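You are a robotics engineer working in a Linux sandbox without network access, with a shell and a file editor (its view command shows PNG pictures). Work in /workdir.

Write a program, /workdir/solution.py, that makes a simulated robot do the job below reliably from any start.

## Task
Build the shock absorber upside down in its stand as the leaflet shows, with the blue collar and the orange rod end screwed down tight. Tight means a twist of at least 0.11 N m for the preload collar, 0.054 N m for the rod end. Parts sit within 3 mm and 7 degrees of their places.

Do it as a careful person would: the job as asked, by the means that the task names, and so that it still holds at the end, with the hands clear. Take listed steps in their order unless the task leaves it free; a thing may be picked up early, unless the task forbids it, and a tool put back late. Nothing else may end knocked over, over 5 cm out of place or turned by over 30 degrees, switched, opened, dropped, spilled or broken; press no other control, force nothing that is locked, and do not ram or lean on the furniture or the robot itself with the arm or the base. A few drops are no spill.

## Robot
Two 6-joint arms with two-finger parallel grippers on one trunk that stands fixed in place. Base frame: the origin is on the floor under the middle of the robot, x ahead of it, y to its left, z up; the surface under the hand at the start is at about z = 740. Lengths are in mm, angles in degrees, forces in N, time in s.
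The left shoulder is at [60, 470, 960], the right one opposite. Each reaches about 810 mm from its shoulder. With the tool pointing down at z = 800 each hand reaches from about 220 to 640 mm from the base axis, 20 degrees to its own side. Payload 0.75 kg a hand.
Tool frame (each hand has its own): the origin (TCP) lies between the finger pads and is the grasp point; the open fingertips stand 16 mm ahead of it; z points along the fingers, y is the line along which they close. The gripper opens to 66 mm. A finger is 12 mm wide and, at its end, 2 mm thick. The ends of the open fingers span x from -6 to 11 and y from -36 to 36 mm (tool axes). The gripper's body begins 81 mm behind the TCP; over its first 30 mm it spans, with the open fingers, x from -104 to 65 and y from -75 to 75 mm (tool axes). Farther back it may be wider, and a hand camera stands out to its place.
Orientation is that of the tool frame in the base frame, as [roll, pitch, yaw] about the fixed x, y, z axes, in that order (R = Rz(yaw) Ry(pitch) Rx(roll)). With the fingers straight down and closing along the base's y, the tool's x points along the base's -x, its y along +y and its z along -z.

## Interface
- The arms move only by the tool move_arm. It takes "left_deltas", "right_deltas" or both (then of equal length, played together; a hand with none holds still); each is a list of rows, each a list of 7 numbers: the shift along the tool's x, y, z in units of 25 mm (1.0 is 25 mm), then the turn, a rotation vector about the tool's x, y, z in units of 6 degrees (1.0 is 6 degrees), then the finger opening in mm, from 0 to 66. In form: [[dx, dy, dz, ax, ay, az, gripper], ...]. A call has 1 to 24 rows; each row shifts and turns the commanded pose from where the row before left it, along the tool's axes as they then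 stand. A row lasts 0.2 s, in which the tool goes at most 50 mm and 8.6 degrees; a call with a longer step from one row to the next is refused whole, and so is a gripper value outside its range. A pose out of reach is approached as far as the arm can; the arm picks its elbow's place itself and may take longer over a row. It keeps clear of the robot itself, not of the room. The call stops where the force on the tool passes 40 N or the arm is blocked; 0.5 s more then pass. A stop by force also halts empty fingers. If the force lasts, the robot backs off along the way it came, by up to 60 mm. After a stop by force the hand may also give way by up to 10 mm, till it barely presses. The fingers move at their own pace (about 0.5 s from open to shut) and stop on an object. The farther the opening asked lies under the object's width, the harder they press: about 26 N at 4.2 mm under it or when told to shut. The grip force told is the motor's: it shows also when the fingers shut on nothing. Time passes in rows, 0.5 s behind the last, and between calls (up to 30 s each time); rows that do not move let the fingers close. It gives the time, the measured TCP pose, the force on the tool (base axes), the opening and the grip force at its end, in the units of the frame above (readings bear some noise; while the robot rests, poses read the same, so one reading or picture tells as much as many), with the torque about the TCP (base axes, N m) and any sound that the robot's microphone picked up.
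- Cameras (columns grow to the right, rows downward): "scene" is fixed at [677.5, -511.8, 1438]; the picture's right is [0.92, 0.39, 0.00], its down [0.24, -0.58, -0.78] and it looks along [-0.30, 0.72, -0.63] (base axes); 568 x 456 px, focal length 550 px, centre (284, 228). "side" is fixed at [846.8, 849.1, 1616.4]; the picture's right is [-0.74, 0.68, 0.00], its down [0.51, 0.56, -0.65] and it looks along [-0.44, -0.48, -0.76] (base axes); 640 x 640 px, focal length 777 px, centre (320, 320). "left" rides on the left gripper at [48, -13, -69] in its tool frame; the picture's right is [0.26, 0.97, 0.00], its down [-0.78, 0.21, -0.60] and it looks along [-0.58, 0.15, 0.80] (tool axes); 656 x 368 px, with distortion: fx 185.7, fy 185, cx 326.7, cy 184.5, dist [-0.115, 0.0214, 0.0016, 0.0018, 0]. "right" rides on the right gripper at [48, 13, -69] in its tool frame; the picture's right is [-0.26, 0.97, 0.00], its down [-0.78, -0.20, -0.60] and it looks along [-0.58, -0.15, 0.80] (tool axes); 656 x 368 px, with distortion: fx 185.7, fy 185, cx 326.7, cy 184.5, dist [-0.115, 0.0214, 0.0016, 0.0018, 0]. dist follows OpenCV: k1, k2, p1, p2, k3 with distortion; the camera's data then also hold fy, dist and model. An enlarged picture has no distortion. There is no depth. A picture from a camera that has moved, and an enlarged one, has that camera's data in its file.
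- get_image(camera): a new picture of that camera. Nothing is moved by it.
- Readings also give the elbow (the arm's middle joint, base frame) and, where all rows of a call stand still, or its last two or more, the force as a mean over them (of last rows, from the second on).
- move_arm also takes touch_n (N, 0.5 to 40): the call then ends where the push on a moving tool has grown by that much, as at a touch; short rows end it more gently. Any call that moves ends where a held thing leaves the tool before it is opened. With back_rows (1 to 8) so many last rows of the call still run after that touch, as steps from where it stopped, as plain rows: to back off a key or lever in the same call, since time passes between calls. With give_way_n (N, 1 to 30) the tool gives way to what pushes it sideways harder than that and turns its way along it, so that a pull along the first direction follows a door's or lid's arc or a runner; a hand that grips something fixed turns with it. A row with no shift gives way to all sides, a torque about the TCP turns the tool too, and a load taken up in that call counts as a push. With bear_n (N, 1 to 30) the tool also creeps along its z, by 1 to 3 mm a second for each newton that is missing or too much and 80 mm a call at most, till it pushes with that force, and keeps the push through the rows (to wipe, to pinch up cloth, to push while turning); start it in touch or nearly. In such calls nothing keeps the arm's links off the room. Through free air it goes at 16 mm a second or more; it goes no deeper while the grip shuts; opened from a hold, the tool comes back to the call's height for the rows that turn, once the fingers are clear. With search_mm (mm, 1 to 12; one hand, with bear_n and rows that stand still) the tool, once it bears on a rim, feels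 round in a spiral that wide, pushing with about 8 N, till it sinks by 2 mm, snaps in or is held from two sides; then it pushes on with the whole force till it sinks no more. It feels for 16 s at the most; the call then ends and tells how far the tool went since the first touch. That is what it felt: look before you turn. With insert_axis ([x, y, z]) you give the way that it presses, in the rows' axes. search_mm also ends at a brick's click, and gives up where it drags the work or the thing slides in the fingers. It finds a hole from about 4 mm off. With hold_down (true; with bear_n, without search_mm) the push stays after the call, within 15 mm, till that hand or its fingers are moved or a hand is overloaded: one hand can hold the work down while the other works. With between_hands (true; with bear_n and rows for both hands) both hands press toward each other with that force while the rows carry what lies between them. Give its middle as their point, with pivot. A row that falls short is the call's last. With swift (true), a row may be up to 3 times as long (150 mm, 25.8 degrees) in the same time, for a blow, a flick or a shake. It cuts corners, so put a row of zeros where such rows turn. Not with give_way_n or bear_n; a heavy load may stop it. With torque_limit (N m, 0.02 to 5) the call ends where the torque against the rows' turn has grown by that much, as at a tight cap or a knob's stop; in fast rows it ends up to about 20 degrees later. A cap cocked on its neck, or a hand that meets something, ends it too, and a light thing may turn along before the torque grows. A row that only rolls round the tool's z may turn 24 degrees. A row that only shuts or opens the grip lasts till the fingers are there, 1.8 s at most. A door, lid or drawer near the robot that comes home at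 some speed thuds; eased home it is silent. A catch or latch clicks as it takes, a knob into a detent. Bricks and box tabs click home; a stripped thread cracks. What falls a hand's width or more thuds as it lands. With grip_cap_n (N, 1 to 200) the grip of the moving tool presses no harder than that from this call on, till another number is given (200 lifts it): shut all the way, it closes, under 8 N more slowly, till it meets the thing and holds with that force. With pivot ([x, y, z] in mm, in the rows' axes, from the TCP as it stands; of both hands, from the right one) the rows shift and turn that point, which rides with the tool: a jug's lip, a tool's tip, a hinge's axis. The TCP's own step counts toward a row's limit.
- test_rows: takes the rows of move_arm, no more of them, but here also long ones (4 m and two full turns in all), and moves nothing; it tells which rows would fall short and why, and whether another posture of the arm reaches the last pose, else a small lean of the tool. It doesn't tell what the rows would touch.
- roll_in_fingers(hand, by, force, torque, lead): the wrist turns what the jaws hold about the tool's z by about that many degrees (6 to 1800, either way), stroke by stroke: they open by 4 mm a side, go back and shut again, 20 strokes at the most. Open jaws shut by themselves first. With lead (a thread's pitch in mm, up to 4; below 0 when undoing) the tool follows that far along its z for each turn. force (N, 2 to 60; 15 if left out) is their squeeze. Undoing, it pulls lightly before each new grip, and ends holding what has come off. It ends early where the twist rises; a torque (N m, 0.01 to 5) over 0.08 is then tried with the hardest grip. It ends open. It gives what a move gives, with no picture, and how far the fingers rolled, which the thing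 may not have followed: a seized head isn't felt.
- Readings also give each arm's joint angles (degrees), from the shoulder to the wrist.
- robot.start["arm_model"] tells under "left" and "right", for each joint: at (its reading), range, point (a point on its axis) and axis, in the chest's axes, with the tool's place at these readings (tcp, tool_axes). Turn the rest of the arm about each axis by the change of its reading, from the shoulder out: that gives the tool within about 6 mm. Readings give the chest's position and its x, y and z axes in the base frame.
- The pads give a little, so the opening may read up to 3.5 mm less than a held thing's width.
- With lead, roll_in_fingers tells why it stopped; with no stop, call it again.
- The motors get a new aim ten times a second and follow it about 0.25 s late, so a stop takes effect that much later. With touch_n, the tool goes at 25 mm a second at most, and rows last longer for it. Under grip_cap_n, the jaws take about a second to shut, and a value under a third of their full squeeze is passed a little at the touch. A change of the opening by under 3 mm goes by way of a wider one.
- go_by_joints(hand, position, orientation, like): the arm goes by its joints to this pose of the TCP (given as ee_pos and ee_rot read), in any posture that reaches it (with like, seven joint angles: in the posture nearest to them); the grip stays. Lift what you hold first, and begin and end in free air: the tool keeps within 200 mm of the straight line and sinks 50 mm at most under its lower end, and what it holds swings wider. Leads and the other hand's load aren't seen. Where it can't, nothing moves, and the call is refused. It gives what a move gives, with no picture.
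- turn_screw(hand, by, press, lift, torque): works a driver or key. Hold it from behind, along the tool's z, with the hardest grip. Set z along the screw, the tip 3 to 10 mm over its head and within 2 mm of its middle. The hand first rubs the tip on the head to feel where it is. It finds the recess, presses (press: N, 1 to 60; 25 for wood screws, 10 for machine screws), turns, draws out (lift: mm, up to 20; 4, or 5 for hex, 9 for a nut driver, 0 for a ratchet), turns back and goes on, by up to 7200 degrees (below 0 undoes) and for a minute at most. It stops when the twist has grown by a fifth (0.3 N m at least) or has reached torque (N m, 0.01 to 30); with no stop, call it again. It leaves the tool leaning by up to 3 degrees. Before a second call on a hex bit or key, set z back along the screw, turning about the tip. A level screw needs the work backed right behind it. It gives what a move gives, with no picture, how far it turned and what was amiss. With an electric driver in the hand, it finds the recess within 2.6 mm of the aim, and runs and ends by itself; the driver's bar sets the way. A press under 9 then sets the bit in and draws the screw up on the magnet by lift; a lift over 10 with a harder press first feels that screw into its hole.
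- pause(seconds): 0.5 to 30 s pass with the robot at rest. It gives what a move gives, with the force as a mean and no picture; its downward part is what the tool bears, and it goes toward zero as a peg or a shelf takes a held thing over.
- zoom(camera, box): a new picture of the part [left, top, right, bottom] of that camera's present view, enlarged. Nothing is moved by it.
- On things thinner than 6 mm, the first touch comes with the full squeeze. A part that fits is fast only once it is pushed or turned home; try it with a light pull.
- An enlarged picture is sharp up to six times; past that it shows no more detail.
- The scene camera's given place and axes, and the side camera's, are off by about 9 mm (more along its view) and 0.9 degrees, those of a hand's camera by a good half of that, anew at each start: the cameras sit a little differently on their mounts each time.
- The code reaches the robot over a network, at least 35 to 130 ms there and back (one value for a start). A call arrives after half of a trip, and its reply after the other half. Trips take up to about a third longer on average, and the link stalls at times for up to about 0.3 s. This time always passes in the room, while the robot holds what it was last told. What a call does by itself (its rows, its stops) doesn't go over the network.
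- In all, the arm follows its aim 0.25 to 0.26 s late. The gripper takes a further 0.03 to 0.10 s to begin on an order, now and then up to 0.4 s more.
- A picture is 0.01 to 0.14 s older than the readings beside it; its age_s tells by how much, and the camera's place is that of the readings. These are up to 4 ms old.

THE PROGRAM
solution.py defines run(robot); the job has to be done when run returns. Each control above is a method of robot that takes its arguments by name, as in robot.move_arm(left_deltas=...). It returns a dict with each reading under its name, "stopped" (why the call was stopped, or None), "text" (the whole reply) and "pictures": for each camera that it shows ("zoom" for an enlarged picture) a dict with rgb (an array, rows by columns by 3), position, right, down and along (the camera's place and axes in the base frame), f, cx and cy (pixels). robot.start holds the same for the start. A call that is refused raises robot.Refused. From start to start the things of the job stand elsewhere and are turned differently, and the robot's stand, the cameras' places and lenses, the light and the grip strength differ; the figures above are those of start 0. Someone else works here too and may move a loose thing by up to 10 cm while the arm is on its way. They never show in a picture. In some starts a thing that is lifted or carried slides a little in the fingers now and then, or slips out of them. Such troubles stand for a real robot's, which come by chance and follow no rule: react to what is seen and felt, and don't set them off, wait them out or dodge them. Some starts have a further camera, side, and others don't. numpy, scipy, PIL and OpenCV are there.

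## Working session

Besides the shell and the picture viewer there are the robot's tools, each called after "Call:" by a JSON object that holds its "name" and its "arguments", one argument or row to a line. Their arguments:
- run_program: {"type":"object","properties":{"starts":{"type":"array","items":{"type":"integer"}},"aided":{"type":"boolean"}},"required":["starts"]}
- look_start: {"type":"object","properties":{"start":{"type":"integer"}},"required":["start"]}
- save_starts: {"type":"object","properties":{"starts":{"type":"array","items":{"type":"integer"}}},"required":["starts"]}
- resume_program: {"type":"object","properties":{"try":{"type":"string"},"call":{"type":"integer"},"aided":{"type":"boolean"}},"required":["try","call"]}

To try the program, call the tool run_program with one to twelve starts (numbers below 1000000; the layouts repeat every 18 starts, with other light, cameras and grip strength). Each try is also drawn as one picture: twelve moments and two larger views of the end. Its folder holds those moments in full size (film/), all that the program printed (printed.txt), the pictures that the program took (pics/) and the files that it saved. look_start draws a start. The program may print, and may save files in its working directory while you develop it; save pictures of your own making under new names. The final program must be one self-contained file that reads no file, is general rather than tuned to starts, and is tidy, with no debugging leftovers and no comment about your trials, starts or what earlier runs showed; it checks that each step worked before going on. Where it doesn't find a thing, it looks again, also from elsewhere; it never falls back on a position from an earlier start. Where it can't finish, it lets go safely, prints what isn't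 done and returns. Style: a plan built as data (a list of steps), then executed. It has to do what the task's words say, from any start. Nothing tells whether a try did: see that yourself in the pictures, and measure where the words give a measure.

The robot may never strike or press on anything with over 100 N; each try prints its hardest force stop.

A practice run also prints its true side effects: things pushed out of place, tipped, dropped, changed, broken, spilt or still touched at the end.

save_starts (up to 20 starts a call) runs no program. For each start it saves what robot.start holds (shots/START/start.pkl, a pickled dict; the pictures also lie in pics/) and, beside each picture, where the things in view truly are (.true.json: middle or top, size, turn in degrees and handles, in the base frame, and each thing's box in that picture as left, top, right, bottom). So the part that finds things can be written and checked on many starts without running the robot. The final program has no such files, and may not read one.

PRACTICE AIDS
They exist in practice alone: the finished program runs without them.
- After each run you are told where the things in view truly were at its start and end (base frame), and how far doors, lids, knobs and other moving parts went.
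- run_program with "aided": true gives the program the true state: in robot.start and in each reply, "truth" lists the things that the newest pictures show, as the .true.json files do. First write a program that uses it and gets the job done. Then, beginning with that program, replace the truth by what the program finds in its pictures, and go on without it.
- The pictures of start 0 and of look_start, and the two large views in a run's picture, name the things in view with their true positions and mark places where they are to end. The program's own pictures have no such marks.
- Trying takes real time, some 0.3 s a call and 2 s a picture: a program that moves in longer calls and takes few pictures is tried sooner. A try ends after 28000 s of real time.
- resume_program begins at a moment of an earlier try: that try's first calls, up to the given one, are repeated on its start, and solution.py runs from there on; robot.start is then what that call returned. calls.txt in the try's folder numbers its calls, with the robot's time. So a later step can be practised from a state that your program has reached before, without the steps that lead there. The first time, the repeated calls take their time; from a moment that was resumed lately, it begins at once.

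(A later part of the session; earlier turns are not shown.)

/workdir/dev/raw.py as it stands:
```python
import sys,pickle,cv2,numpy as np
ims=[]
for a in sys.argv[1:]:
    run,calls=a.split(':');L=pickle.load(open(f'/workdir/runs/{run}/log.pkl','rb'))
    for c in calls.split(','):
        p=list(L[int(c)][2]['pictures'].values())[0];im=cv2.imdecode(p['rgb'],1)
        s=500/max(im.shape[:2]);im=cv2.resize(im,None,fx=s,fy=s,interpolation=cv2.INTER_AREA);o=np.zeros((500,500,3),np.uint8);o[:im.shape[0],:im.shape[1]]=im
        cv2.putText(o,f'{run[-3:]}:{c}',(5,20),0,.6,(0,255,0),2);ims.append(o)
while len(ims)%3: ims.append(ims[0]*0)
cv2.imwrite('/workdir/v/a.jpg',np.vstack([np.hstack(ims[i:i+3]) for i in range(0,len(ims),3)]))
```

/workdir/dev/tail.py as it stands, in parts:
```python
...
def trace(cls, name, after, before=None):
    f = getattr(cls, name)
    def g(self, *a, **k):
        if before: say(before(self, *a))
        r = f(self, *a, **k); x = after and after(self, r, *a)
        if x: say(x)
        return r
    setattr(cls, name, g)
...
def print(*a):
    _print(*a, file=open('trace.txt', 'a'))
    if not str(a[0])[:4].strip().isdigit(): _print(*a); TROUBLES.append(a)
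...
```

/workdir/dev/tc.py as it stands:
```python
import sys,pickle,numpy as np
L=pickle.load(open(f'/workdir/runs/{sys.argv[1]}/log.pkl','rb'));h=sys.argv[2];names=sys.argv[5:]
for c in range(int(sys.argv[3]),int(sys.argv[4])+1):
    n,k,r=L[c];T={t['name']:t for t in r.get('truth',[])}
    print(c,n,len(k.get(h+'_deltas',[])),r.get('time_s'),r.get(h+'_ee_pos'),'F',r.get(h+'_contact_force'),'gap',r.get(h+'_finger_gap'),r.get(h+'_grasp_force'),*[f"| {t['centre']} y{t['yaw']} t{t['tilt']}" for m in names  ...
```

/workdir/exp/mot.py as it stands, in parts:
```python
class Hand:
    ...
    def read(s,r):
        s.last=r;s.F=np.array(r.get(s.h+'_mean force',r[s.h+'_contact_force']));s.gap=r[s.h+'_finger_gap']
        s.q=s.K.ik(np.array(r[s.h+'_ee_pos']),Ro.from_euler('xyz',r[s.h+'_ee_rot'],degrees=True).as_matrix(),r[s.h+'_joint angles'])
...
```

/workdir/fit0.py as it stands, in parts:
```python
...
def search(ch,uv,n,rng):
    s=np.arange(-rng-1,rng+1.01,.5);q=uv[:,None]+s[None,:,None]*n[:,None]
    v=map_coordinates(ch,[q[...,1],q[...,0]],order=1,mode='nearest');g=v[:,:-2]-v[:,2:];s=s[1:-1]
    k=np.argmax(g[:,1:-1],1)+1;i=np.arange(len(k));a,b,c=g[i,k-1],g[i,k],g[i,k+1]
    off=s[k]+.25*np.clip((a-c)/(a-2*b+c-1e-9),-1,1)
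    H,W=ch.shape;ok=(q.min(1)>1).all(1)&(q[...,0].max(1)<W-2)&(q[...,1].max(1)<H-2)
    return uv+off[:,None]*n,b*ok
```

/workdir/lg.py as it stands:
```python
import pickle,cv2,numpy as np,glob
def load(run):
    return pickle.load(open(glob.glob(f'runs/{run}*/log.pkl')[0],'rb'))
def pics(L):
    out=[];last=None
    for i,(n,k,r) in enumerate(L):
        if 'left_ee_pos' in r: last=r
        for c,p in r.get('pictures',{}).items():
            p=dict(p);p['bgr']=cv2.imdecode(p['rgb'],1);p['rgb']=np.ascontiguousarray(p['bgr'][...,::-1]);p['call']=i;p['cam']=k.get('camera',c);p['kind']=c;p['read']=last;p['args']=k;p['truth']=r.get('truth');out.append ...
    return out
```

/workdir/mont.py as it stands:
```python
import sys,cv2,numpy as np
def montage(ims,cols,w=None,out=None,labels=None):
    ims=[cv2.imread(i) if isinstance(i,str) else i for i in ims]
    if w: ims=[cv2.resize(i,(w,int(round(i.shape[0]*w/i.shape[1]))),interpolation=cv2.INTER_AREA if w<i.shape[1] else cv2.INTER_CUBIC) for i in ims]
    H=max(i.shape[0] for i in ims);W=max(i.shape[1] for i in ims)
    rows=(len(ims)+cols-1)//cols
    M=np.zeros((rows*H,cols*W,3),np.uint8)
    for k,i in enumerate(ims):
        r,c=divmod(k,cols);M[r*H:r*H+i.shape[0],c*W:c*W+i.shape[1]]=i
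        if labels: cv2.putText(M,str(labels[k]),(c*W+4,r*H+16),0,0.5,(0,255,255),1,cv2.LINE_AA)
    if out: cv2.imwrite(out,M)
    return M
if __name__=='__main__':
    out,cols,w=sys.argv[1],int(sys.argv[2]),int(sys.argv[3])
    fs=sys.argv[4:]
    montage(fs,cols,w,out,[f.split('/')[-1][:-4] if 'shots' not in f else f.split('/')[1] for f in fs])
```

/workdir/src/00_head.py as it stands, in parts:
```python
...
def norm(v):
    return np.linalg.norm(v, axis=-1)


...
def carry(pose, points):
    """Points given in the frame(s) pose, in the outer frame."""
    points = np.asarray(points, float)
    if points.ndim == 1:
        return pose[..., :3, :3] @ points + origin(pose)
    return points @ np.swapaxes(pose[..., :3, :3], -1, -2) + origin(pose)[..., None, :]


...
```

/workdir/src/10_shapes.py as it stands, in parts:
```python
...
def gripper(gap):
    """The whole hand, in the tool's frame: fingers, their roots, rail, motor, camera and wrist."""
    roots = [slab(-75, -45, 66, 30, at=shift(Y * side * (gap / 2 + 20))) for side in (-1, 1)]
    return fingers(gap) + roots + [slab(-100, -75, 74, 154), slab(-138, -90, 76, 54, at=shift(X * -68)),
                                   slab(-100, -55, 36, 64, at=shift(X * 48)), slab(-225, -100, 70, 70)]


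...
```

View /workdir/v/a.jpg

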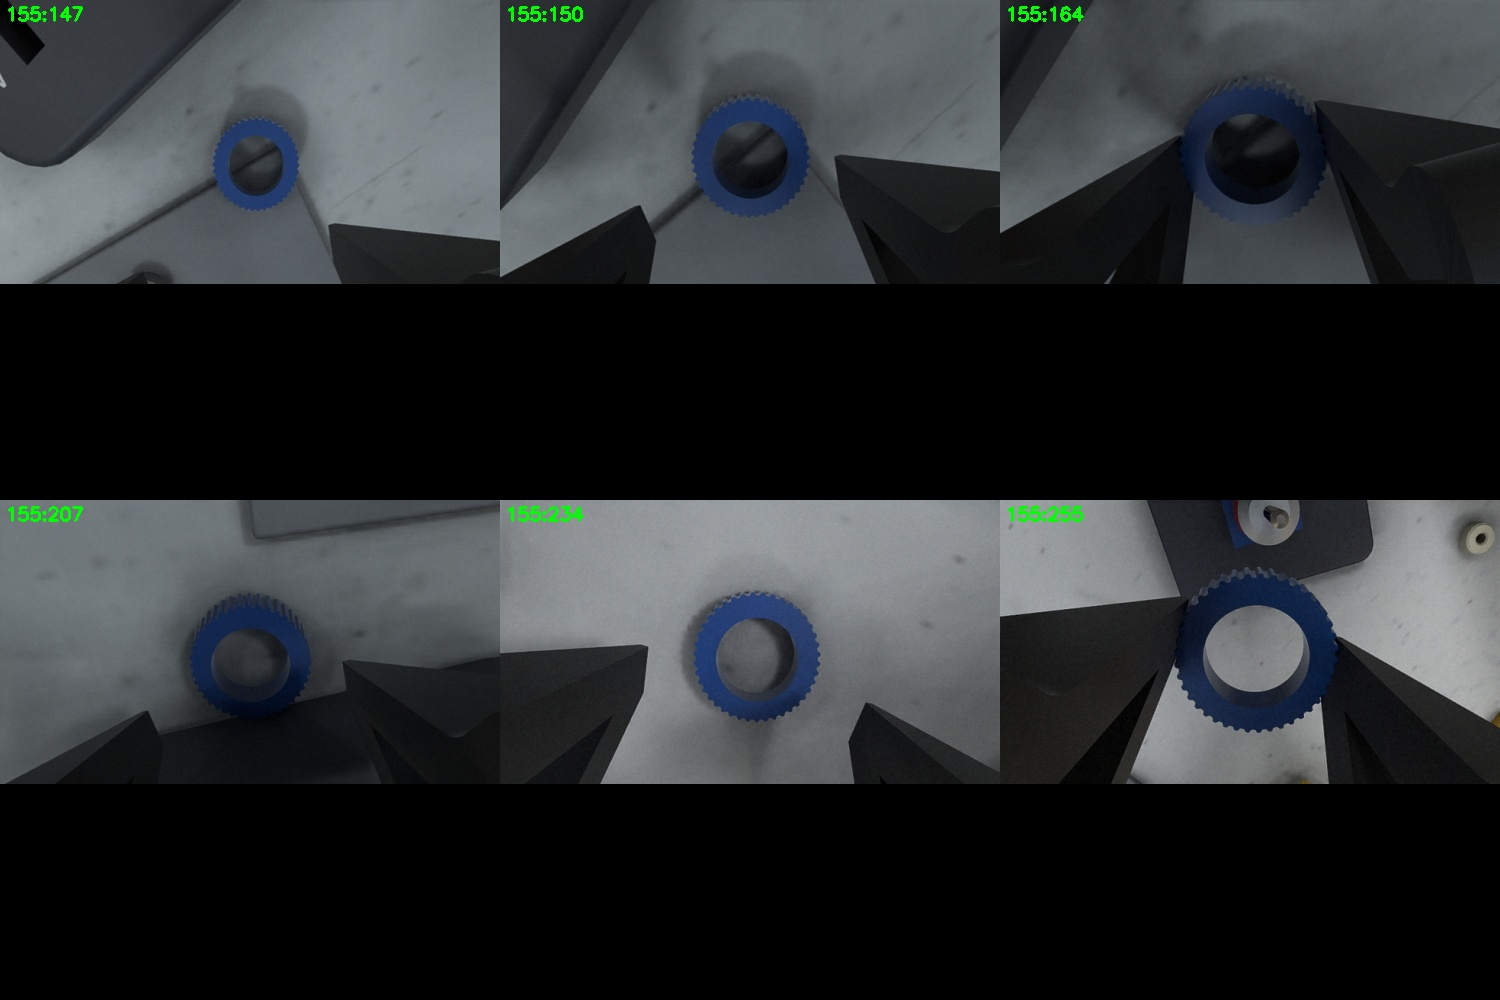

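```bash
cd /workdir/dev; export OMP_NUM_THREADS=1 OPENBLAS_NUM_THREADS=1; python tc.py 033_start155 right 160 172 collar | cut -c1-200; python - <<'E'
import pickle
L=pickle.load(open('/workdir/runs/033_start155/log.pkl','rb'))
print(L[165][2]['text'][:900]); print(L[165][1])
for t in L[164][2]['truth']: print(t)
E
echo; python tc.py 033_start163 left 198 206 collar | cut -c1-200
```

```text
160 move_arm 3 347.6 [498.2, -209.2, 767.1] F [2.7, 1.2, 1.0] gap 45.6 0.1 | [500.0, -206.0, 750.0] y99.0 t7
161 zoom 0 None None F None gap None None | [500.0, -206.0, 750.0] y99.0 t7
162 move_arm 4 349.1 [498.2, -210.9, 766.4] F [-3.8, -2.1, 1.1] gap 45.6 0.0 | [500.0, -206.0, 750.0] y99.0 t7
163 move_arm 1 350.1 [497.3, -211.4, 766.2] F [-7.3, -2.9, 2.2] gap 30.5 31.1 | [499.0, -208.0, 751.0] y99.0 t9
164 zoom 0 None None F None gap None None | [499.0, -208.0, 751.0] y99.0 t9
165 move_arm 6 352.6 [498.1, -212.1, 799.7] F [-1.2, -0.5, -3.5] gap 0.0 24.3 | [527.0, -224.0, 744.0] y12.0 t180
166 move_arm 1 353.6 [499.0, -211.8, 800.7] F [4.6, 2.6, -2.3] gap 40.0 0.1 | [527.0, -224.0, 744.0] y12.0 t180
167 move_arm 12 356.6 [498.9, -211.0, 916.9] F [-0.4, -0.6, -4.6] gap 40.0 0.1 | [527.0, -224.0, 744.0] y12.0 t180
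168 move_arm 24 362.0 [409.6, -296.2, 1041.6] F [7.4, 3.7, 1.7] gap 40.0 0.1 | [527.0, -224.0, 744.0] y12.0 t180
169 move_arm 24 367.4 [282.7, -373.0, 1095.2] F [4.4, 2.6, 2.4] gap 40.0 0.0 | [527.0, -224.0, 744.0] y12.0 t180
170 move_arm 2 368.4 [282.5, -373.4, 1094.9] F [3.5, 2.2, 3.0] gap 40.0 0.0 | [527.0, -224.0, 744.0] y12.0 t180
171 move_arm 0 373.8 [281.6, -373.7, 1094.3] F [4.1, 0.9, 2.7] gap 40.0 0.1 | [527.0, -224.0, 744.0] y12.0 t180
172 move_arm 0 376.8 [281.3, -373.8, 1094.1] F [3.6, 1.3, 1.2] gap 40.0 0.0 | [527.0, -224.0, 744.0] y12.0 t180
time_s: 352.6
left_ee_pos: [285.3, 383.7, 1092.3]
left_ee_rot: [-179.6, -0.6, 155.0]
left_contact_force: [1.4, 0.1, 0.3]
left_mean force: [0.73, -0.39, 0.41]
left_ft_torque: [0.0, -0.04, 0.02]
left_finger_gap: 66.1
left_grasp_force: 0.1
left_joint angles: [20.7, -21.5, 0.0, 105.5, 0.3, 96.7, -4.4]
left_elbow: [8.7, 488.9, 1260.8]
right_ee_pos: [498.1, -212.1, 799.7]
right_ee_rot: [178.9, 5.4, -33.4]
right_contact_force: [-1.2, -0.5, -3.5]
right_mean force: [-0.53, 0.06, -4.11]
right_ft_torque: [0.14, -0.13, 0.02]
right_finger_gap: 0.0
right_grasp_force: 24.3
right_joint angles: [28.8, 44.3, 0.0, 72.3, 4.6, 66.9, -119.8]
right_elbow: [281.0, -348.0, 1133.0]
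right joints allow a turn about the tool's z of: [290.0, -50.0]
chest position: [0.1, 0.1, 960.0]
chest axes: [[1.0, 0.0, 0.0], [0.0, 1.0, 0.0], [0.0, 0.0, 1.0]]
{'right_deltas': [[0.0366264, -0.2123991, -0.9356198, 0.2136021, 0.0986452, -0.0271069, 0.0], [-0.031495, 0.0043958, -0.3486784, 0.0024421, -0.0048365, -0.0181832, 0.0], [-0.0337825, 0.0030647, -0.3486696, 0.0038526, -0.0073492, -0.017263, 0.0], [-0.0339717, 0.0029179, -0.3486531, 0.0037876, -0.0072477, -0.0178452, 0.0], [-0.0, -0.0, 0.0, -0.0, -0.0, -0.0, 0.0], [-0.0, -0.0, 0.0, -0.0, -0.0, -0.0, 0.0]]}
{'name': 'shock stand', 'centre': [363.0, 130.0, 755.0], 'size': [96.0, 72.0, 30.0], 'yaw': -123.0, 'tilt': 0, 'foot_top_z': [740.0, 770.0]}
{'name': 'shock body', 'centre': [363.0, 131.0, 813.0], 'size': [24.0, 24.0, 115.0], 'yaw': -123.0, 'tilt': 0, 'foot_top_z': [755.0, 870.0]}
{'name': 'bump stop', 'centre': [453.0, 190.0, 745.0], 'size': [14.0, 14.0, 11.0], 'yaw': -49.0, 'tilt': 0, 'foot_top_z': [740.0, 751.0]}
{'name': 'coil spring', 'centre': [491.0, 0.0, 752.0], 'size': [26.0, 26.0, 64.0], 'yaw': 175.0, 'tilt': 90, 'foot_top_z': [737.0, 768.0]}
{'name': 'spring seat', 'centre': [315.0, -82.0, 746.0], 'size': [29.0, 28.0, 12.0], 'yaw': 4.0, 'tilt': 0, 'foot_top_z': [740.0, 752.0]}
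{'name': 'preload collar', 'centre': [499.0, -208.0, 751.0], 'size': [32.0, 32.0, 9.0], 'yaw': 99.0, 'tilt': 9, 'foot_top_z': [744.0, 758.0]}
{'name': 'rod end', 'centre': [443.0, -111.0, 759.0], 'size': [16.0, 12.0, 27.0], 'yaw': 89.0, 'tilt': 0, 'foot_top_z': [746.0, 773.0]}
{'name': 'transmitter power switch', 'centre': [578.0, -208.0, 780.0], 'moves': 'turns', 'axis': [-0.07, 1.0, 0.0], 'pivot': [578.0, -208.0, 778.0], 'now': -12.0, 'shut_open': [-12.0, 12.0]}
{'name': 'shock parts holder', 'centre': [447.0, -126.0, 751.0], 'size': [176.0, 116.0, 21.0], 'yaw': -94.0, 'tilt': 0, 'foot_top_z': [740.0, 761.0]}
{'name': 'radio transmitter', 'centre': [607.0, -214.0, 788.0], 'size': [159.0, 128.0, 97.0], 'yaw': -86.0, 'tilt': 0, 'foot_top_z': [740.0, 837.0]}
{'name': 'throttle lever', 'centre': [590.0, -171.0, 796.0], 'moves': 'slides', 'axis': [1.0, 0.07, 0.0], 'now': -0.0, 'shut_open': [-22.0, 22.0]}
{'name': 'steering wheel', 'centre': [596.0, -255.0, 789.0], 'handles': [[596.0, -255.0, 790.0]], 'moves': 'turns', 'axis': [0.0, 0.0, 1.0], 'pivot': [596.0, -255.0, 785.0], 'now': -0.0, 'shut_open': [-35.0, 35.0]}
{'name': 'transmitter battery', 'centre': [613.0, -205.0, 786.0], 'size': [41.0, 23.0, 16.0], 'yaw': -86.0, 'tilt': 0, 'foot_top_z': [778.0, 794.0]}
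{'name': 'lamp board jig', 'centre': [585.0, -60.0, 749.0], 'size': [90.0, 60.0, 17.0], 'yaw': -90.0, 'tilt': 0, 'foot_top_z': [740.0, 757.0]}
{'name': 'lamp lead', 'centre': [650.0, -97.0, 744.0], 'corners': [[678.0, -86.0, 741.0], [680.0, -78.0, 741.0], [613.0, -95.0, 753.0], [613.0, -95.0, 753.0]], 'top_z': 753.0}
{'name': 'soldering iron', 'centre': [652.0, -365.0, 788.0], 'size': [22.0, 191.0, 21.0], 'yaw': -90.0, 'tilt': 3, 'foot_top_z': [773.0, 804.0]}

198 move_arm 4 363.0 [322.4, -1.1, 763.8] F [-0.1, 1.1, 2.2] gap 45.6 0.1 | [326.0, 4.0, 744.0] y166.0 t0
199 zoom 0 None None F None gap None None | [326.0, 4.0, 744.0] y166.0 t0
200 move_arm 1 364.6 [322.4, -0.8, 763.5] F [-1.7, 2.9, 4.0] gap 30.4 21.1 | [326.0, 4.0, 745.0] y166.0 t0
201 zoom 0 None None F None gap None None | [326.0, 5.0, 745.0] y166.0 t0
202 move_arm 6 367.4 [321.5, -0.2, 793.9] F [2.6, -2.5, 0.3] gap 0.0 15.5 | [310.0, 3.0, 744.0] y166.0 t0
203 move_arm 1 368.4 [320.7, 0.1, 793.7] F [-1.8, 4.3, 0.0] gap 40.0 0.0 | [310.0, 3.0, 744.0] y166.0 t0
204 move_arm 13 371.5 [317.4, 0.2, 916.0] F [2.4, -2.5, -2.3] gap 40.0 0.1 | [310.0, 3.0, 744.0] y166.0 t0
205 move_arm 24 377.0 [404.6, 29.4, 923.8] F [-8.0, 8.6, -2.2] gap 40.0 0.0 | [310.0, 3.0, 744.0] y166.0 t0
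206 move_arm 11 379.8 [434.7, 49.3, 926.7] F [-8.0, 8.6, -2.7] gap 40.0 0.0 | [310.0, 3.0, 744.0] y166.0 t0
```

```bash
cd /workdir; python - <<'E'
import json,glob,numpy as np
for s in (1,11,8):
    T={}
    for f in glob.glob(f'shots/{s}/pics/*.true.json')+glob.glob(f'shots/{s}/*.true.json'):
        j=json.load(open(f)); 
        for t in (j if isinstance(j,list) else j.get('things',[])): T[t['name']]=t
    for n in ('shock parts holder','coil spring','bump stop'): print(s,T.get(n))
E
```

```text
1 {'name': 'shock parts holder', 'centre': [456.0, -108.0, 751.0], 'size': [176.0, 116.0, 21.0], 'yaw': -93.0, 'tilt': 0, 'foot_top_z': [740.0, 761.0], 'box': [127, 83, 228, 147]}
1 {'name': 'coil spring', 'centre': [371.0, -17.0, 753.0], 'size': [26.0, 26.0, 64.0], 'yaw': -98.0, 'tilt': 90, 'foot_top_z': [740.0, 766.0], 'box': [209, 68, 229, 110]}
1 {'name': 'bump stop', 'centre': [413.0, 170.0, 745.0], 'size': [14.0, 14.0, 11.0], 'yaw': -108.0, 'tilt': 0, 'foot_top_z': [740.0, 751.0]}
11 {'name': 'shock parts holder', 'centre': [448.0, -124.0, 751.0], 'size': [176.0, 116.0, 21.0], 'yaw': -94.0, 'tilt': 0, 'foot_top_z': [740.0, 761.0], 'box': [92, 32, 211, 139]}
11 {'name': 'coil spring', 'centre': [491.0, 0.0, 752.0], 'size': [26.0, 26.0, 64.0], 'yaw': 175.0, 'tilt': 90, 'foot_top_z': [737.0, 768.0], 'box': [200, 116, 238, 134]}
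11 {'name': 'bump stop', 'centre': [453.0, 190.0, 745.0], 'size': [14.0, 14.0, 11.0], 'yaw': -49.0, 'tilt': 0, 'foot_top_z': [740.0, 751.0]}
8 {'name': 'shock parts holder', 'centre': [439.0, -66.0, 751.0], 'size': [176.0, 116.0, 21.0], 'yaw': -90.0, 'tilt': 0, 'foot_top_z': [740.0, 761.0], 'box': [52, 5, 205, 117]}
8 {'name': 'coil spring', 'centre': [502.0, 88.0, 772.0], 'size': [26.0, 26.0, 64.0], 'yaw': 104.0, 'tilt': 0, 'foot_top_z': [740.0, 804.0], 'box': [208, 111, 233, 136]}
8 {'name': 'bump stop', 'centre': [452.0, 33.0, 746.0], 'size': [14.0, 14.0, 11.0], 'yaw': -2.0, 'tilt': 90, 'foot_top_z': [737.0, 756.0], 'box': [193, 84, 202, 94]}
```

```bash
cd /workdir; awk '$1+0>=95 && $1+0<=185' runs/033_start163/trace.txt | grep -v "see stand" | cut -c1-260 | head -70
```

```text
  96       see shock body 0.84 [480.1 -56.3 803.7] y-93.0 t0.3 | err [-10.9   3.7  -0.3] y-93 t0
  97       settle [-2.4  4.   9.1] [-0.5 -0.1 -0.5] ang 0.1 F2
  99       settle [-2.   2.   3.9] [0.  0.1 0.8] ang 0.4 F1
 100       see shock body 0.80 [480.5 -56.7 803.7] y-93.0 t0.1 | err [-10.5   3.3  -0.3] y-93 t0
 100       settle [-0.4  0.5  0.8] ang 0.4 F0
 101       grip left 0 -> 18.9
 102       see shock body 0.78 [480.9 -56.6 803.9] y-92.8 t0.2 | err [-10.1   3.4  -0.1] y-93 t0
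 102       in hand [ 2.   0.1 12.2] axis [-28.5  -0.3] gap 18.9
 102       trim left -0.1
 107       see shock body 0.78 [481.4 -56.8 841.3] y-92.8 t0.5 | err [-10.6   3.2   0.3] y-99 t1
 107       in hand [ 2.5  0.  12.6] axis [-28.2   0.1] gap 18.9
 107   insert shock body
 109     travel left [461.  78. 850.] err [ 0.1 -1.3  7.4] q [-54. -32.  50.  31.  72. -96.]
 110       see shock body 0.80 [465.   79.3 852.7] y-12.7 t1.2 | err [-10.    4.3  -0.3] y-18 t1
 110       in hand [ 2.4  0.1 12.8] axis [-28.5   0.2] gap 18.9
 115       lower to 775.1 True (0.0,-0.0,2.6|1) (-2.0,2.0,-4.7|0) (-0.5,1.0,-4.0|1)
 116       see shock body 0.81 [447.8  69.4 828.7] y-12.5 t0.4 | err [-10.2   4.4  -0.3] y-18 t0
 116       in hand [ 2.5  0.1 12.8] axis [-28.6   0.2] gap 18.9
 134       lower to 766.1 True (1.6,-0.4,4.7|1) (1.2,-0.3,4.0|0) (-0.3,-0.3,3.3|0) (0.3,0.8,1.0|3) (0.2,0.8,0.9|6) (0.4,0.7,0.9|5) (0.5,0.8,1.0|5) (0.5,0.7,0.9|6) (0.6,0.6,0.9|5) (0.6,0.5,0.9|7) (0.6,0.5,0.6|8) (0.5,0.5,0.6|7) (0.5,0.4,0.6|7) (0.5,0.4,0.6|7) (
 136       lower to 761.1 False (-0.8,-0.8,5.4|9) (-1.4,-0.8,5.5|4)
 137       see shock body 0.74 [446.3  67.8 823.9] y-12.8 t3.0 | err [-9.7  4.8 -1.1] y-19 t4
 137       see shock body 0.76 [445.8  67.4 824.4] y-12.8 t3.6 | err [-10.2   4.4  -0.6] y-19 t4
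 137       in hand [ 1.9  0.2 13.3] axis [-26.6   0.2] gap 18.9
 139     travel left [464.  76. 851.] err [-2.7 -1.   1.4] q [-54. -34.  53.  29.  67. -88.]
 140       see shock body 0.76 [464.7  76.4 847.4] y-13.1 t1.9 | err [-10.3   4.4   0.4] y-28 t2
 140       in hand [ 2.1  0.1 12.7] axis [-24.6   0.5] gap 18.9
 145       lower to 775.2 True (0.7,-1.3,6.5|2) (0.9,-0.4,3.7|1) (-0.3,-0.1,0.3|1)
 146       see shock body 0.76 [447.6  69.  832.9] y-12.5 t0.2 | err [-10.4   4.   -0.1] y-27 t1
 146       in hand [ 2.1  0.1 12.8] axis [-24.8   0.5] gap 18.9
 159       lower to 766.2 True (-1.4,2.0,3.6|2) (0.0,0.7,3.0|1) (1.4,0.1,2.0|4) (-0.8,0.3,1.9|0) (0.2,0.3,1.5|2) (1.6,-0.2,1.1|8) (1.5,-0.3,1.3|6) (-0.6,-0.0,1.5|3) (-0.3,-0.0,1.4|5) (-0.4,-0.0,1.3|5) (-0.2,-0.1,1.3|7) (-0.1,-0.1,1.1|9) (-0.3,0.0,1.3|4)
 161       lower to 761.2 False (-0.1,-0.0,6.3|7) (-0.4,0.1,6.5|3)
 162       see shock body 0.74 [448.   69.5 824.5] y-12.3 t0.1 | err [-9.   4.5 -1.5] y-27 t2
 162       see shock body 0.74 [448.1  69.6 824.4] y-12.3 t0.1 | err [-8.9  4.6 -1.6] y-27 t2
 162       in hand [ 1.5  0.1 13.7] axis [-25.4   0.3] gap 18.6
 164     travel left [462.  80. 851.] err [ 0.8 -0.1  4.8] q [-53. -29.  43.  27.  78. -99.]
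 165       see shock body 0.78 [465.2  82.8 851. ] y-12.8 t0.8 | err [-9.8  4.8 -1. ] y-12 t1
 165       in hand [ 1.8  0.3 13. ] axis [-24.7   0.3] gap 18.6
 169       lower to 775.1 True (-1.0,0.3,1.2|0) (-0.3,0.1,-1.4|2)
 170       see shock body 0.81 [447.7  68.7 831.3] y-12.6 t0.1 | err [-10.3   4.7  -0.7] y-11 t1
 170       in hand [ 1.9  0.2 12.9] axis [-24.8   0.3] gap 18.6
 175       lower to 766.1 True (-0.5,0.5,4.4|1) (-1.0,1.2,1.6|-0) (0.1,0.3,1.4|0) (1.6,-0.2,0.5|8) (0.3,0.4,-1.8|1)
 176       lower to 761.1 True (0.3,0.7,0.4|2)
 179       lower to 755.6 True (0.3,0.6,1.6|2) (0.4,0.8,-0.9|5) (0.4,0.8,-0.9|4)
 180       see shock body 0.78 [448.5  69.6 812.2] y-12.7 t0.4 | err [-9.5  4.6 -0.8] y-12 t1
 180       in hand [ 1.7  0.2 13. ] axis [-24.7   0.2] gap 18.6
 180     leave shock body rel 0.0 z 813.0 stand 167.0
 185     travel left [457.  89. 921.] err [0.9 1.1 1.7] q [ -44.  -35.   38.    0.   87. -111.]
```

```bash
cd /workdir/dev; export OMP_NUM_THREADS=1 OPENBLAS_NUM_THREADS=1; cat > ends.py <<'E'
from lib import *
for run,n in (('030_start127','coil spring'),('030_start137','coil spring'),('030_start134','bump stop'),('033_start139','bump stop'),('033_start151','bump stop'),('029_start96','bump stop')):
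    E=pickle.load(open(f'/workdir/runs/{run}/ev.pkl','rb'));L=pickle.load(open(f'/workdir/runs/{run}/log.pkl','rb'))
    e=[e for e in E if e['kind']==n and e['pose'] is not None and abs(e['pose'][2,2])<.3 and e['merit']>.5 and e['pose'][2,3]>770]
    T=[(i,t['centre'],t['tilt']) for i,l in enumerate(L) for t in l[2].get('truth',[]) if t['name']==n]
    U=[T[0]]+[b for a,b in zip(T,T[1:]) if abs(a[2]-b[2])>60 or norm(np.array(a[1])-b[1])>25 and b[1][2]<760 and a[1][2]<775]
    H=[t for l in L for t in l[2].get('truth',[]) if t['name']=='shock parts holder'][0];S=[t for l in L for t in l[2].get('truth',[]) if t['name']=='shock stand'][-1]
    print(run,n,'axis taken',e[0]['pose'][:3,2].round(2) if e else None,'end tilt',T[-1][2],U[:3],'holder',H['centre'],H['yaw'],'stand',S['centre'],S['yaw'])
E
python ends.py
```

```text
030_start127 coil spring axis taken [-0.99  0.14  0.  ] end tilt 0 [(0, [371.0, -17.0, 753.0], 90)] holder [456.0, -108.0, 751.0] -93.0 stand [460.0, 65.0, 755.0] 164.0
030_start137 coil spring axis taken [-0.09 -1.    0.01] end tilt 180 [(0, [491.0, 0.0, 752.0], 90)] holder [448.0, -125.0, 751.0] -94.0 stand [365.0, 129.0, 755.0] -127.0
030_start134 bump stop axis taken [-0.03 -1.    0.01] end tilt 180 [(0, [452.0, 33.0, 746.0], 90)] holder [439.0, -66.0, 751.0] -90.0 stand [436.0, 226.0, 755.0] -66.0
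033_start139 bump stop axis taken [-0.69 -0.73  0.  ] end tilt 180 [(0, [449.0, -313.0, 745.0], 0), (306, [522.0, -367.0, 747.0], 90)] holder [440.0, -152.0, 751.0] -90.0 stand [450.0, 33.0, 755.0] 94.0
033_start151 bump stop axis taken [-0.01 -1.    0.01] end tilt 0 [(0, [502.0, -26.0, 745.0], 0), (364, [501.0, -24.0, 746.0], 90), (409, [512.0, -99.0, 747.0], 89)] holder [430.0, -8.0, 751.0] -90.0 stand [481.0, 174.0, 755.0] 4.0
029_start96 bump stop axis taken [ 0.01 -1.    0.01] end tilt 0 [(0, [375.0, 114.0, 751.0], 0), (341, [360.0, 121.0, 746.0], 90), (400, [383.0, 150.0, 746.0], 90)] holder [413.0, 27.0, 751.0] -97.0 stand [399.0, 204.0, 755.0] -89.0
```

```bash
cd /workdir/dev; awk '$1+0>=352 && $1+0<=432' ../runs/033_start151/trace.txt | grep -v -E "see bump stop 0\.[0-5]|recognise (coil|rod|spring)|travel (left|right) \[.* 10[49]" | cut -c1-220 | head -60; python tc.py 033_start151 left 360 366 bump | cut -c1-160
```

```text
 354       settle [-1.9  0.9  5. ] [2.9 4.4 5. ] [2.3 3.2 4.9] [1.8 2.2 4.6] [1.  1.1 4.8] [-0.3 -0.4  4.9] [-1.5 -2.1  4.8] [-1.1 -1.7  5.1] [ 1.5 -0.4  7.6] [0.8 0.9 7.5] [ 0.1 -0.2  6.7] ang 0.0 F1
 355       see bump stop 0.95 [504.5 -23.9 745.3] y-164.3 t0.1 | err [2.5 2.1 0.3] y53 t0
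 361       settle [ 0.1 -0.2  6.8] [1.4 1.5 5.2] [1.5 1.5 5.2] [1.4 1.4 5.2] [-1.4 -1.7  5. ] [-1.5 -2.   5.3] [-0.6 -0.7  6.2] ang 0.1 F-3
 362       grip right 0 -> 12.1
 363       see bump stop 0.96 [504.9 -23.7 746.1] y-160.2 t0.1 | err [ 2.9  2.3 -0.9] y54 t0
 363       in hand [ 4.2 -0.1 17.7] axis [-15.  -0.] gap 12.1
 363       trim right -0.5
 364    !! stopped in row 6 (right hand): the held thing left the tool; the commanded pose is now the measured one
 371     travel left [501. 163. 921.] err [ 1.9  2.3 -8.9] q [-35. -37.  44.   0.  85.   1.]
 372       see stand 0.97 [482.4 175.9 756. ] y4.2 t0.0 | err [1.4 1.9 1. ] y4 t0
 374     travel left [485. 154. 921.] err [-0.2 -1.  -2.3] q [-37. -40.  47.   0.  83.  49.]
 375       see stand 0.98 [482.9 176.4 755.8] y4.2 t0.0 | err [1.9 2.4 0.8] y4 t0
 377     travel left [505. 181. 921.] err [-1.   2.2  1.4] q [-33. -41.  49.   0.  82. -47.]
 378       see stand 0.95 [482.4 175.4 755.9] y4.2 t0.0 | err [1.4 1.4 0.9] y4 t0
 401     recognise bump stop True [502.3 -21.5 747. ] y126.7 t90.0 | err [1.3 2.5 1. ] y40 t90
 401     grasp bump stop 32.5 left direct=False lean 55 q [ -42.  -21.   52.  -38.   31. -145.]
 406     travel left [482.  43. 829.] err [ 0.7  4.3 -9. ] q [ -38.  -37.   69.  -39.   33. -141.]
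 407       see bump stop 0.78 [504.4 -21.  747.4] y83.4 t87.6 | err [3.4 3.  1.4] y40 t90
 407       see bump stop 0.75 [504.4 -21.  747.4] y39.4 t92.5 | err [3.4 3.  1.4] y40 t90
 407       see bump stop 0.60 [504.7 -21.4 747. ] y142.8 t89.7 | err [3.7 2.6 1. ] y40 t90
 407     grasp bump stop 32.4 left direct=False lean 55 q [ -42.  -22.   53.  -37.   29. -149.]
 408     travel left [481.  42. 829.] err [-0.7 -0.4 -2.7] q [ -39.  -38.   71.  -40.   30. -143.]
 411     recognise bump stop True [ 517.2 -105.8  747. ] y-90.5 t90.0 | err [3.2 3.2 1. ] y0 t90
 411     grasp bump stop 32.7 right direct=False lean 45 q [  25.  -26.   66.   62.   46. -108.]
 418     travel right [ 517. -177.  821.] err [-6.8  8.  -8. ] q [  19.  -36.   74.   58.   53. -108.]
 419       see bump stop 0.79 [ 516.9 -108.5  745.6] y-69.9 t88.8 | err [ 2.9  0.5 -0.4] y0 t90
 419       see bump stop 0.81 [ 516.9 -108.5  745.6] y-0.3 t88.8 | err [ 2.9  0.5 -0.4] y0 t90
 419       see bump stop 0.80 [ 516.9 -108.5  745.6] y179.8 t91.1 | err [ 2.9  0.5 -0.4] y0 t90
 419     grasp bump stop 32.6 right direct=False lean 45 q [  25.  -26.   66.   62.   46. -108.]
 420     travel right [ 517. -179.  821.] err [-1.2 -1.3 -2.4] q [  18.  -37.   75.   58.   52. -109.]
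 422       see bump stop 0.92 [ 516.8 -107.7  745.4] y-127.1 t89.3 | err [ 2.8  1.3 -0.6] y0 t90
 424       settle [-0.7 -4.5  9.8] [ 1.9 -0.3  2.7] [-0.1 -0.1 -0.7] ang 0.3 F2
360 move_arm 0 572.0 [289.5, 381.8, 1092.6] F [-0.1, -0.3, 0.1] gap 56.1 0.0 | [502.0, -26.0, 745.0] y53.0 t0
361 move_arm 0 573.4 [289.5, 381.8, 1092.6] F [0.4, -0.2, 0.5] gap 56.1 0.0 | [502.0, -26.0, 745.0] y53.0 t0
362 move_arm 0 574.4 [289.5, 381.9, 1092.6] F [0.7, 0.0, -0.1] gap 56.1 0.1 | [502.0, -26.0, 747.0] y54.0 t0
363 zoom 0 None None F None gap None None | [502.0, -26.0, 747.0] y54.0 t0
364 move_arm 0 576.6 [289.5, 381.9, 1092.6] F [0.7, 0.0, -0.3] gap 56.1 0.1 | [501.0, -24.0, 746.0] y40.0 t90
365 move_arm 0 577.8 [289.5, 381.9, 1092.6] F [0.9, -0.4, 1.1] gap 56.1 0.1 | [501.0, -24.0, 746.0] y40.0 t90
366 move_arm 0 580.8 [289.4, 381.9, 1092.7] F [0.8, -1.2, 0.2] gap 56.1 0.0 | [501.0, -24.0, 746.0] y40.0 t90
```

```bash
cd /workdir/dev; grep -E "holder" ../runs/033_start151/trace.txt | tail -3 | cut -c1-200;  awk '$1+0>=325 && $1+0<=352' ../runs/033_start151/trace.txt | grep -v -E "see bump stop 0\.[0-5]" | cut -c1-220; python raw.py 033_start151:355,363; cat > blocked.py <<'E'
import glob,re,sys
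for d in sorted(glob.glob('/workdir/runs/0[23][0-9]_start*')):
    if d.split('/')[-1][:3] < (sys.argv[1] if sys.argv[1:] else '028'): continue
    try: tr=open(d+'/trace.txt').read().split('\n')
    except: continue
    kind=None
    for i,l in enumerate(tr):
        m=re.search(r'grasp (.*) [\d.]+ (left|right) direct=(\w+) lean (\d+)',l)
        if m: kind=m.groups()
        m=re.search(r'in hand \[ *(\S+) +(\S+) +([^\] ]+)',l)
        if m and kind:
            z=float(m.group(3))
            if z>13.6 and 'body' not in kind[0] and 'coil' not in kind[0]: print(d.split('/')[-1],l[:4],kind,m.groups())
            kind=None
E
python blocked.py
```

```text
  60       see holder 0.71 [441.9 -20.1 744.9] y-92.7 t3.0 | err [ 11.9 -12.1  -6.1] y-90 t0
  82     recognise holder True [431.9  -4.3 750.5] y-90.0 t0.0 | err [ 1.9  3.7 -0.5] y-90 t0
  86       see holder 0.74 [432.6  -5.1 750.6] y-90.0 t0.3 | err [ 2.6  2.9 -0.4] y-90 t0
 327       drag [ 12.1 -52.8   0. ] to [484.1 176.1 774.4]
 330       see stand 0.82 [483.  176.3 755.1] y4.1 t0.1 | err [2.  2.3 0.1] y4 t0
 330 STEP put the bump stop on  t=491 real=1142 cpu=91 slid=[ 14.3 -51.9   0. ]
 330     grasp bump stop 13.4 right direct=False lean 15 q [ 47. -15.  33.  -7.  59.  27.]
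 336     travel right [482. -33. 845.] err [-3.3  2.5 -8.5] q [ 49. -27.  40.  -8.  65.  28.]
 337       see bump stop 0.80 [504.  -23.8 745.2] y-36.4 t0.1 | err [2.  2.2 0.2] y53 t0
 337       see bump stop 0.82 [504.4 -23.7 744.7] y-1.2 t0.1 | err [ 2.4  2.3 -0.3] y53 t0
 337     grasp bump stop 13.4 right direct=False lean 15 q [ 46. -16.  34.  -3.  57.  13.]
 338     travel right [485. -37. 845.] err [ 0.1 -1.7 -4.5] q [ 46. -30.  44.  -4.  61.  14.]
 340       see bump stop 0.89 [504.5 -23.8 745.4] y-161.1 t0.1 | err [2.5 2.2 0.4] y53 t0
 343       settle [-1.1  0.9 14.9] [ 1.  -1.8 -0.2] [1.9 1.3 0.6] [-0.3  0.8 -0.5] ang 0.4 F-0
028_start110  185 ('preload collar', 'right', 'False', '30') ('1.6', '0.', '14.8')
029_start109  359 ('preload collar', 'left', 'True', '10') ('3.', '0.', '14.3')
029_start110  149 ('preload collar', 'right', 'False', '25') ('1.8', '0.', '14.3')
029_start117  248 ('preload collar', 'right', 'False', '15') ('1.2', '-0.1', '15.')
029_start117  287 ('preload collar', 'left', 'True', '20') ('2.3', '0.', '13.7')
029_start96  427 ('bump stop', 'right', 'False', '45') ('3.3', '-0.1', '16.3')
029_start96  681 ('rod end', 'right', 'False', '40') ('-1.6', '-0.', '13.8')
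030_start127  146 ('preload collar', 'left', 'True', '10') ('2.8', '0.', '13.9')
030_start128  178 ('preload collar', 'left', 'True', '15') ('1.4', '0.1', '14.2')
033_start139  181 ('preload collar', 'left', 'True', '20') ('1.8', '0.2', '14.9')
033_start148  180 ('preload collar', 'left', 'True', '15') ('2.2', '0.', '14.4')
033_start149  431 ('spring seat', 'left', 'True', '5') ('2.8', '0.', '14.')
033_start151  363 ('bump stop', 'right', 'False', '15') ('4.2', '-0.1', '17.7')
033_start151  571 ('spring seat', 'left', 'True', '20') ('2.1', '0.2', '14.6')
033_start158  243 ('preload collar', 'left', 'True', '20') ('1.8', '0.', '15.4')
```

View /workdir/v/a.jpg

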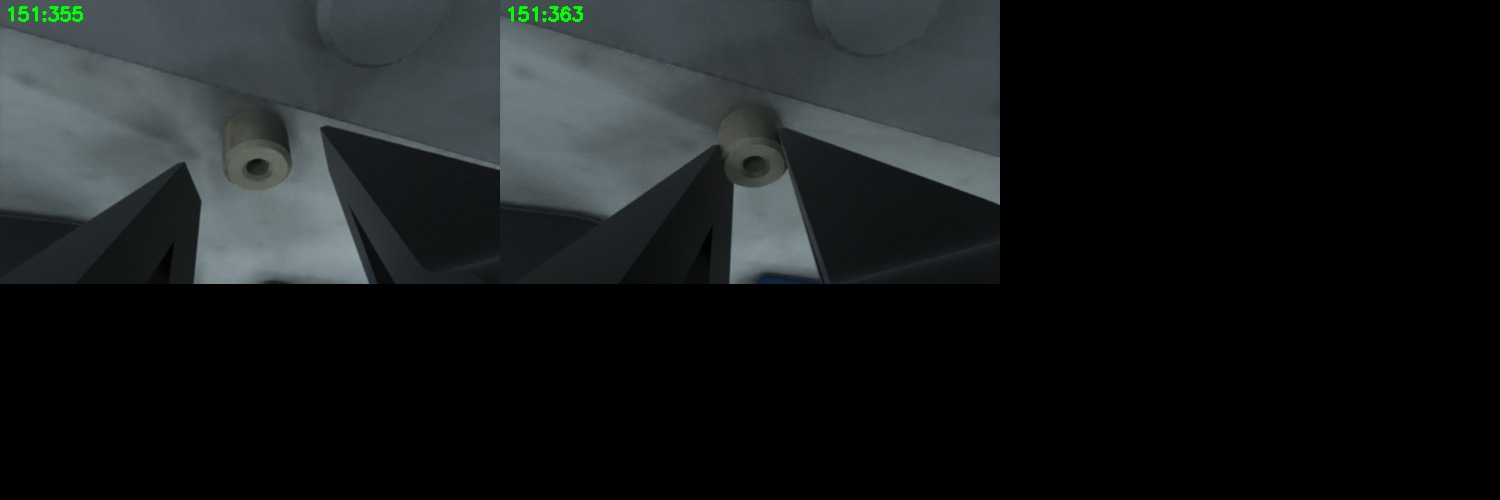

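```bash
cd /workdir/dev; export OMP_NUM_THREADS=1 OPENBLAS_NUM_THREADS=1; python tc.py 033_start151 right 420 426 "radio" throttle | cut -c1-220; ls ../runs/033_start151/film | head -20; cat mock.py; cat d6.py
```

```text
00_0s.png
01_39s.png
02_83s.png
03_131s.png
04_218s.png
05_299s.png
06_460s.png
07_644s.png
08_839s.png
09_981s.png
10_1147s.png
11_1298s.png
# whole plan on an ideal robot with vision stubbed: finds crashes and planning dead ends
import lib
from scene import *
import traceback
class V:
    def __init__(s): s.blinds=[]
    def behind(s,b): return s
    def boldness(s,a,b,c): return np.zeros(len(c))
class Gap(float):
    def __sub__(s,o): return 0.
class M:
    Refused=KeyboardInterrupt;start=st
    def __init__(s): s.P={h:read_pose(st,h) for h in ('left','right')};s.g={h:66. for h in s.P};s.rows=0;s.calls=0;s.kind=STAND;s.tw=0
    def move_arm(s,left_deltas=None,right_deltas=None,**k):
        h='left' if left_deltas else 'right';s.calls+=1;K=s.J.arms[h=='right'].linkage
        for r in left_deltas or right_deltas:
            r=np.array(r);assert norm(r[:3])<=2 and (norm(r[3:6])*6<=8.6 or (not r[:5].any() and abs(r[5])<=4)),r
            s.P[h]=s.P[h]@shift(r[:3]*25)@turn(r[3:6]*6);s.g[h]=r[6] or Gap(HANDLING[s.kind].widths[1]-1);s.rows+=1
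            q=K.angles(s.P[h]);assert ((q>K.low)&(q<K.high)).all() and q[2]>5,q
            if not r[6] and not r[:5].any(): s.tw+=r[5]*6
        o={'stopped':None,'text':''};H=HANDLING[s.kind]
        for h,P in s.P.items(): o.update({h+'_ee_pos':origin(P),h+'_ee_rot':Rotation.from_matrix(P[:3,:3]).as_euler('xyz',degrees=True),h+'_finger_gap':s.g[h],h+'_contact_force':[0,0,0],h+'_ft_torque':[0,0,.5*(H.pitch>0 and s.tw>H.winding())]})
        return o
Arm.PLAY=Arm.PLAY*float(os.environ.get("P",0));Arm.view=lambda s,b:V();Arm.bear=lambda s,f:None
lib.refine=lambda v,k,g,*a,**kw:(.5 if 'axes' in kw else .9,g[len(g)//2 if len(a)>3 else 0]);lib.fit=lambda s,p,*a:p
_r=Bench.route;HI=[]
def route(s,a,g): p=_r(s,a,g);HI.append(round(origin(a.linkage.pose(p))[:,2].max()-max(origin(g)[2],origin(a.pose)[2])));return p
Bench.route=route
def go(s,prep=None,upto=None):
    J,B,A=scene(s);m=M();m.J=J;t0=time.time();HI.clear()
    if prep: prep(J,B)
    for a in A:a.robot=m;a.snags.append(shift([300,0,1500]))
    for step in PLAN:
        if step.action in (Job.calibrate,Job.survey): continue
        if step.arguments and m.kind is not step.arguments[0]:
            if m.kind is upto: break
            m.kind=step.arguments[0];m.tw=0
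        try:
            if not perform(m,J,replace(step,tries=2)): print(s,'FAILED',step.what);return False
        except Exception: print(s,traceback.format_exc()[-900:]);return False
    print(s,'ok calls',m.calls,'rows',m.rows,'cpu',round(time.time()-t0),'detours',[h for h in HI if h>70],flush=True);return True
if __name__=='__main__':
    for s in eval(sys.argv[1]): go(s)
from mock import *
rng=np.random.default_rng(int(sys.argv[1]))
_c=Job.take
def tk(s,k): g=_c(s,k);SEQ.append(desc(g)) if k is KK else 0;return g
Job.take=tk
CASES=((BODY,turn(X,90)@turn(Z,40)),(BODY,turn(X,90)),(BODY,turn(X,90)@turn(Z,100)),(SEAT,FLIP),(SEAT,FLIP),(SPRING,turn(X,90)),(BUMP_STOP,turn(X,90)),(ROD_END,turn(X,90)),(ROD_END,turn(X,97)))
if len(sys.argv)>2: CASES=CASES[:3]*3
for k,R in CASES:
    SEQ=[];KK=k
    def prep(J,B):
        for p in PARTS[:PARTS.index(k)]: B.places[p]=B.seated(p);B.built.append(p)
        free=B.CELLS[(B.room>30)&(B.CELLS[:,0]>280)&(B.CELLS[:,0]<480)&(abs(B.CELLS[:,1])<250)&~np.any([B.over(k,B.CELLS,40) for k in B.places],0)];c=free[rng.integers(len(free))]
        B.places[k]=B.rested(k,shift(c+Z*6)@turn(Z,rng.uniform(0,360))@R@shift(-Z*k.height/2))
    PLAN[:]=[Step('up',Job.raise_hands),Step(k.name,Job.mount,(k,))]
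    go(rng.integers(18),prep);print('   ',k.name,SEQ,flush=True)Traceback (most recent call last):
  File "/workdir/dev/tc.py", line 5, in <module>
    print(c,n,len(k.get(h+'_deltas',[])),r.get('time_s'),r.get(h+'_ee_pos'),'F',r.get(h+'_contact_force'),'gap',r.get(h+'_finger_gap'),r.get(h+'_grasp_force'),*[f"| {t['centre']} y{t['yaw']} t{t['tilt']}" for m in names for nn,t in T.items() if m in nn])
                                                                                                                                                                                     ~^^^^^^^
KeyError: 'yaw'
```

```bash
cd /workdir; diff snap/src030/10_shapes.py src/10_shapes.py; diff snap/src030/50_bench.py src/50_bench.py | tail -50 | cut -c1-160
```

```text
214c214
<     STAND: Handling((32, 26), 23, 0, 0, 20),
---
>     STAND: Handling((32, 26), 23, 0, 0, 45),
78a79
>         self.slid = np.zeros(3)     # how far the robot itself has shifted the stand
81a83,88
>     def note(self, kind, pose):
>         """Take down a thing's pose; the stand takes along what is built in it."""
>         for part in self.built if kind is STAND else ():
>             self.places[part] = pose @ inverse(self.places[STAND]) @ self.places[part]
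>         self.places[kind] = pose
> 
228a236
>         away = norm(cells - origin(self.places.get(kind, self.lifted_from)))
230,231c238,239
<                  + 4 * ramp(arm.distance(cells), 540, 720)
<                  + norm(cells - origin(self.places.get(kind, self.lifted_from))) / 200)
---
>                  + 4 * ramp(arm.distance(cells), 540, 720) + 2 * ramp(cells[:, 0], 290, 255)
>                  + 2 * ramp(away, 40, 20) + away / 200)
254c262,265
<         if not stands:
---
>         if stands:
>             later = targets[len(tilts) // 2::len(tilts), None] @ handling.grips(0)[::6 if handling.is_round() else 1]
>             extra += np.minimum(self.cost(self.builder, later, handling.opening(), kind).min(1), 6).repeat(len(tilts))
>         else:
319c330
<         """The shift of the stand, none or 36 mm, that gives the builder room and reach to screw."""
---
>         """The shift of the stand, if any, that gives the builder room and reach to screw; 36 mm in all at most."""
321c332,333
<         others = np.vstack([self.solids(STAND), self.clutter, carry(self.places[HOLDER], skin(HOLDER.shape, 10))])
---
>         others = np.vstack([self.solids(STAND, *self.built), self.clutter,
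>                             carry(self.places[HOLDER], skin(HOLDER.shape, 10))])
328,329c340,341
<                        for kind in (COLLAR, ROD_END)]
<             return sum(rolling) + (3.5 + 6 * ramp(room, 10, 0) if way.any() else 0)
---
>                        for kind in (COLLAR, ROD_END) if kind not in self.built]
>             return sum(rolling) + (3.5 + 6 * ramp(room, 10, 0) if way.any() else 8 * ramp(norm(self.slid), 40, 47))
333c345
<             ways += list(carry(turn(Z, np.arange(0, 360, 15)), X * 36))
---
>             ways += list(carry(turn(Z, np.arange(0, 360, 15)), X * 36) - self.slid)
```

```bash
cd /workdir/dev; export OMP_NUM_THREADS=1 OPENBLAS_NUM_THREADS=1; cat > t151.py <<'E'
from lib import *
L=pickle.load(open('/workdir/runs/033_start151/log.pkl','rb'))
for c in (419,422,425,427):
    r=L[c][2]
    T={t['name']:t for t in r['truth']}
    print(c,L[c][0],[(n,T[n]['centre'],T[n].get('yaw'),T[n].get('now')) for n in ('radio transmitter','throttle lever') if n in T])
c=[i for i in range(424,432) if 'tool' in L[i][2]][0];P=L[c][2]['tool']
for n,p in zip('f f root root rail motor cam wrist'.split(),gripper(28)):
    X_=carry(P,p.corners);print(n,X_[X_[:,2].argsort()[:2]].round())
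E
python t151.py; cat touch.py; python - <<'E'
import cv2
a=cv2.imread('/workdir/shots/7/pics/000_side.png') if cv2.imread('/workdir/shots/7/pics/000_side.png') is not None else None
b=cv2.imread('/workdir/shots/7/pics/000_scene.png');cv2.imwrite('/workdir/v/a.jpg',cv2.resize(b[150:400,150:480],None,fx=2.5,fy=2.5,interpolation=cv2.INTER_CUBIC))
E
```

```text
419 zoom [('radio transmitter', [607.0, -114.0, 788.0], -86.0, None), ('throttle lever', [590.0, -71.0, 796.0], None, -0.0)]
422 zoom [('radio transmitter', [607.0, -114.0, 788.0], -86.0, None), ('throttle lever', [590.0, -71.0, 796.0], None, -0.0)]
425 move_arm [('radio transmitter', [611.0, -111.0, 788.0], -84.0, None), ('throttle lever', [593.0, -69.0, 796.0], None, 0.0)]
427 move_arm [('radio transmitter', [613.0, -110.0, 788.0], -83.0, None), ('throttle lever', [594.0, -68.0, 796.0], None, 0.1)]
from lib import *
mine=set(NAMES.values())-{'shock parts holder'}|{'print support scrap'}
for b in sys.argv[1:]:
  for d in sorted(glob.glob(f'/workdir/runs/{b}_start*')):
    r=d.split('/')[-1];L=loadrun(r);last={};ch={}
    for c,l in enumerate(L):
        for t in l[2].get('truth',[]):
            n=t['name']
            if n in mine: continue
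            s=np.r_[t['centre'],t.get('yaw') or 0,[v*5 for k,v in t.items() if k in('value','slid','turned','at','now') and np.isscalar(v)]]
            if n in last and len(s)==len(last[n]) and abs(wrap(s-last[n])).max()>(3.01 if "holder" in n else 1.01): ch.setdefault(n,[]).append((c,(s-last[n]).round(1).tolist()));last[n]=s
            last.setdefault(n,s)
    if ch: print(r,{n:v[:4] for n,v in ch.items()})Traceback (most recent call last):
  File "/workdir/dev/t151.py", line 7, in <module>
    c=[i for i in range(424,432) if 'tool' in L[i][2]][0];P=L[c][2]['tool']
      ~~~~~~~~~~~~~~~~~~~~~~~~~~~~~~~~~~~~~~~~~~~~~~~~^^^
IndexError: list index out of range
```

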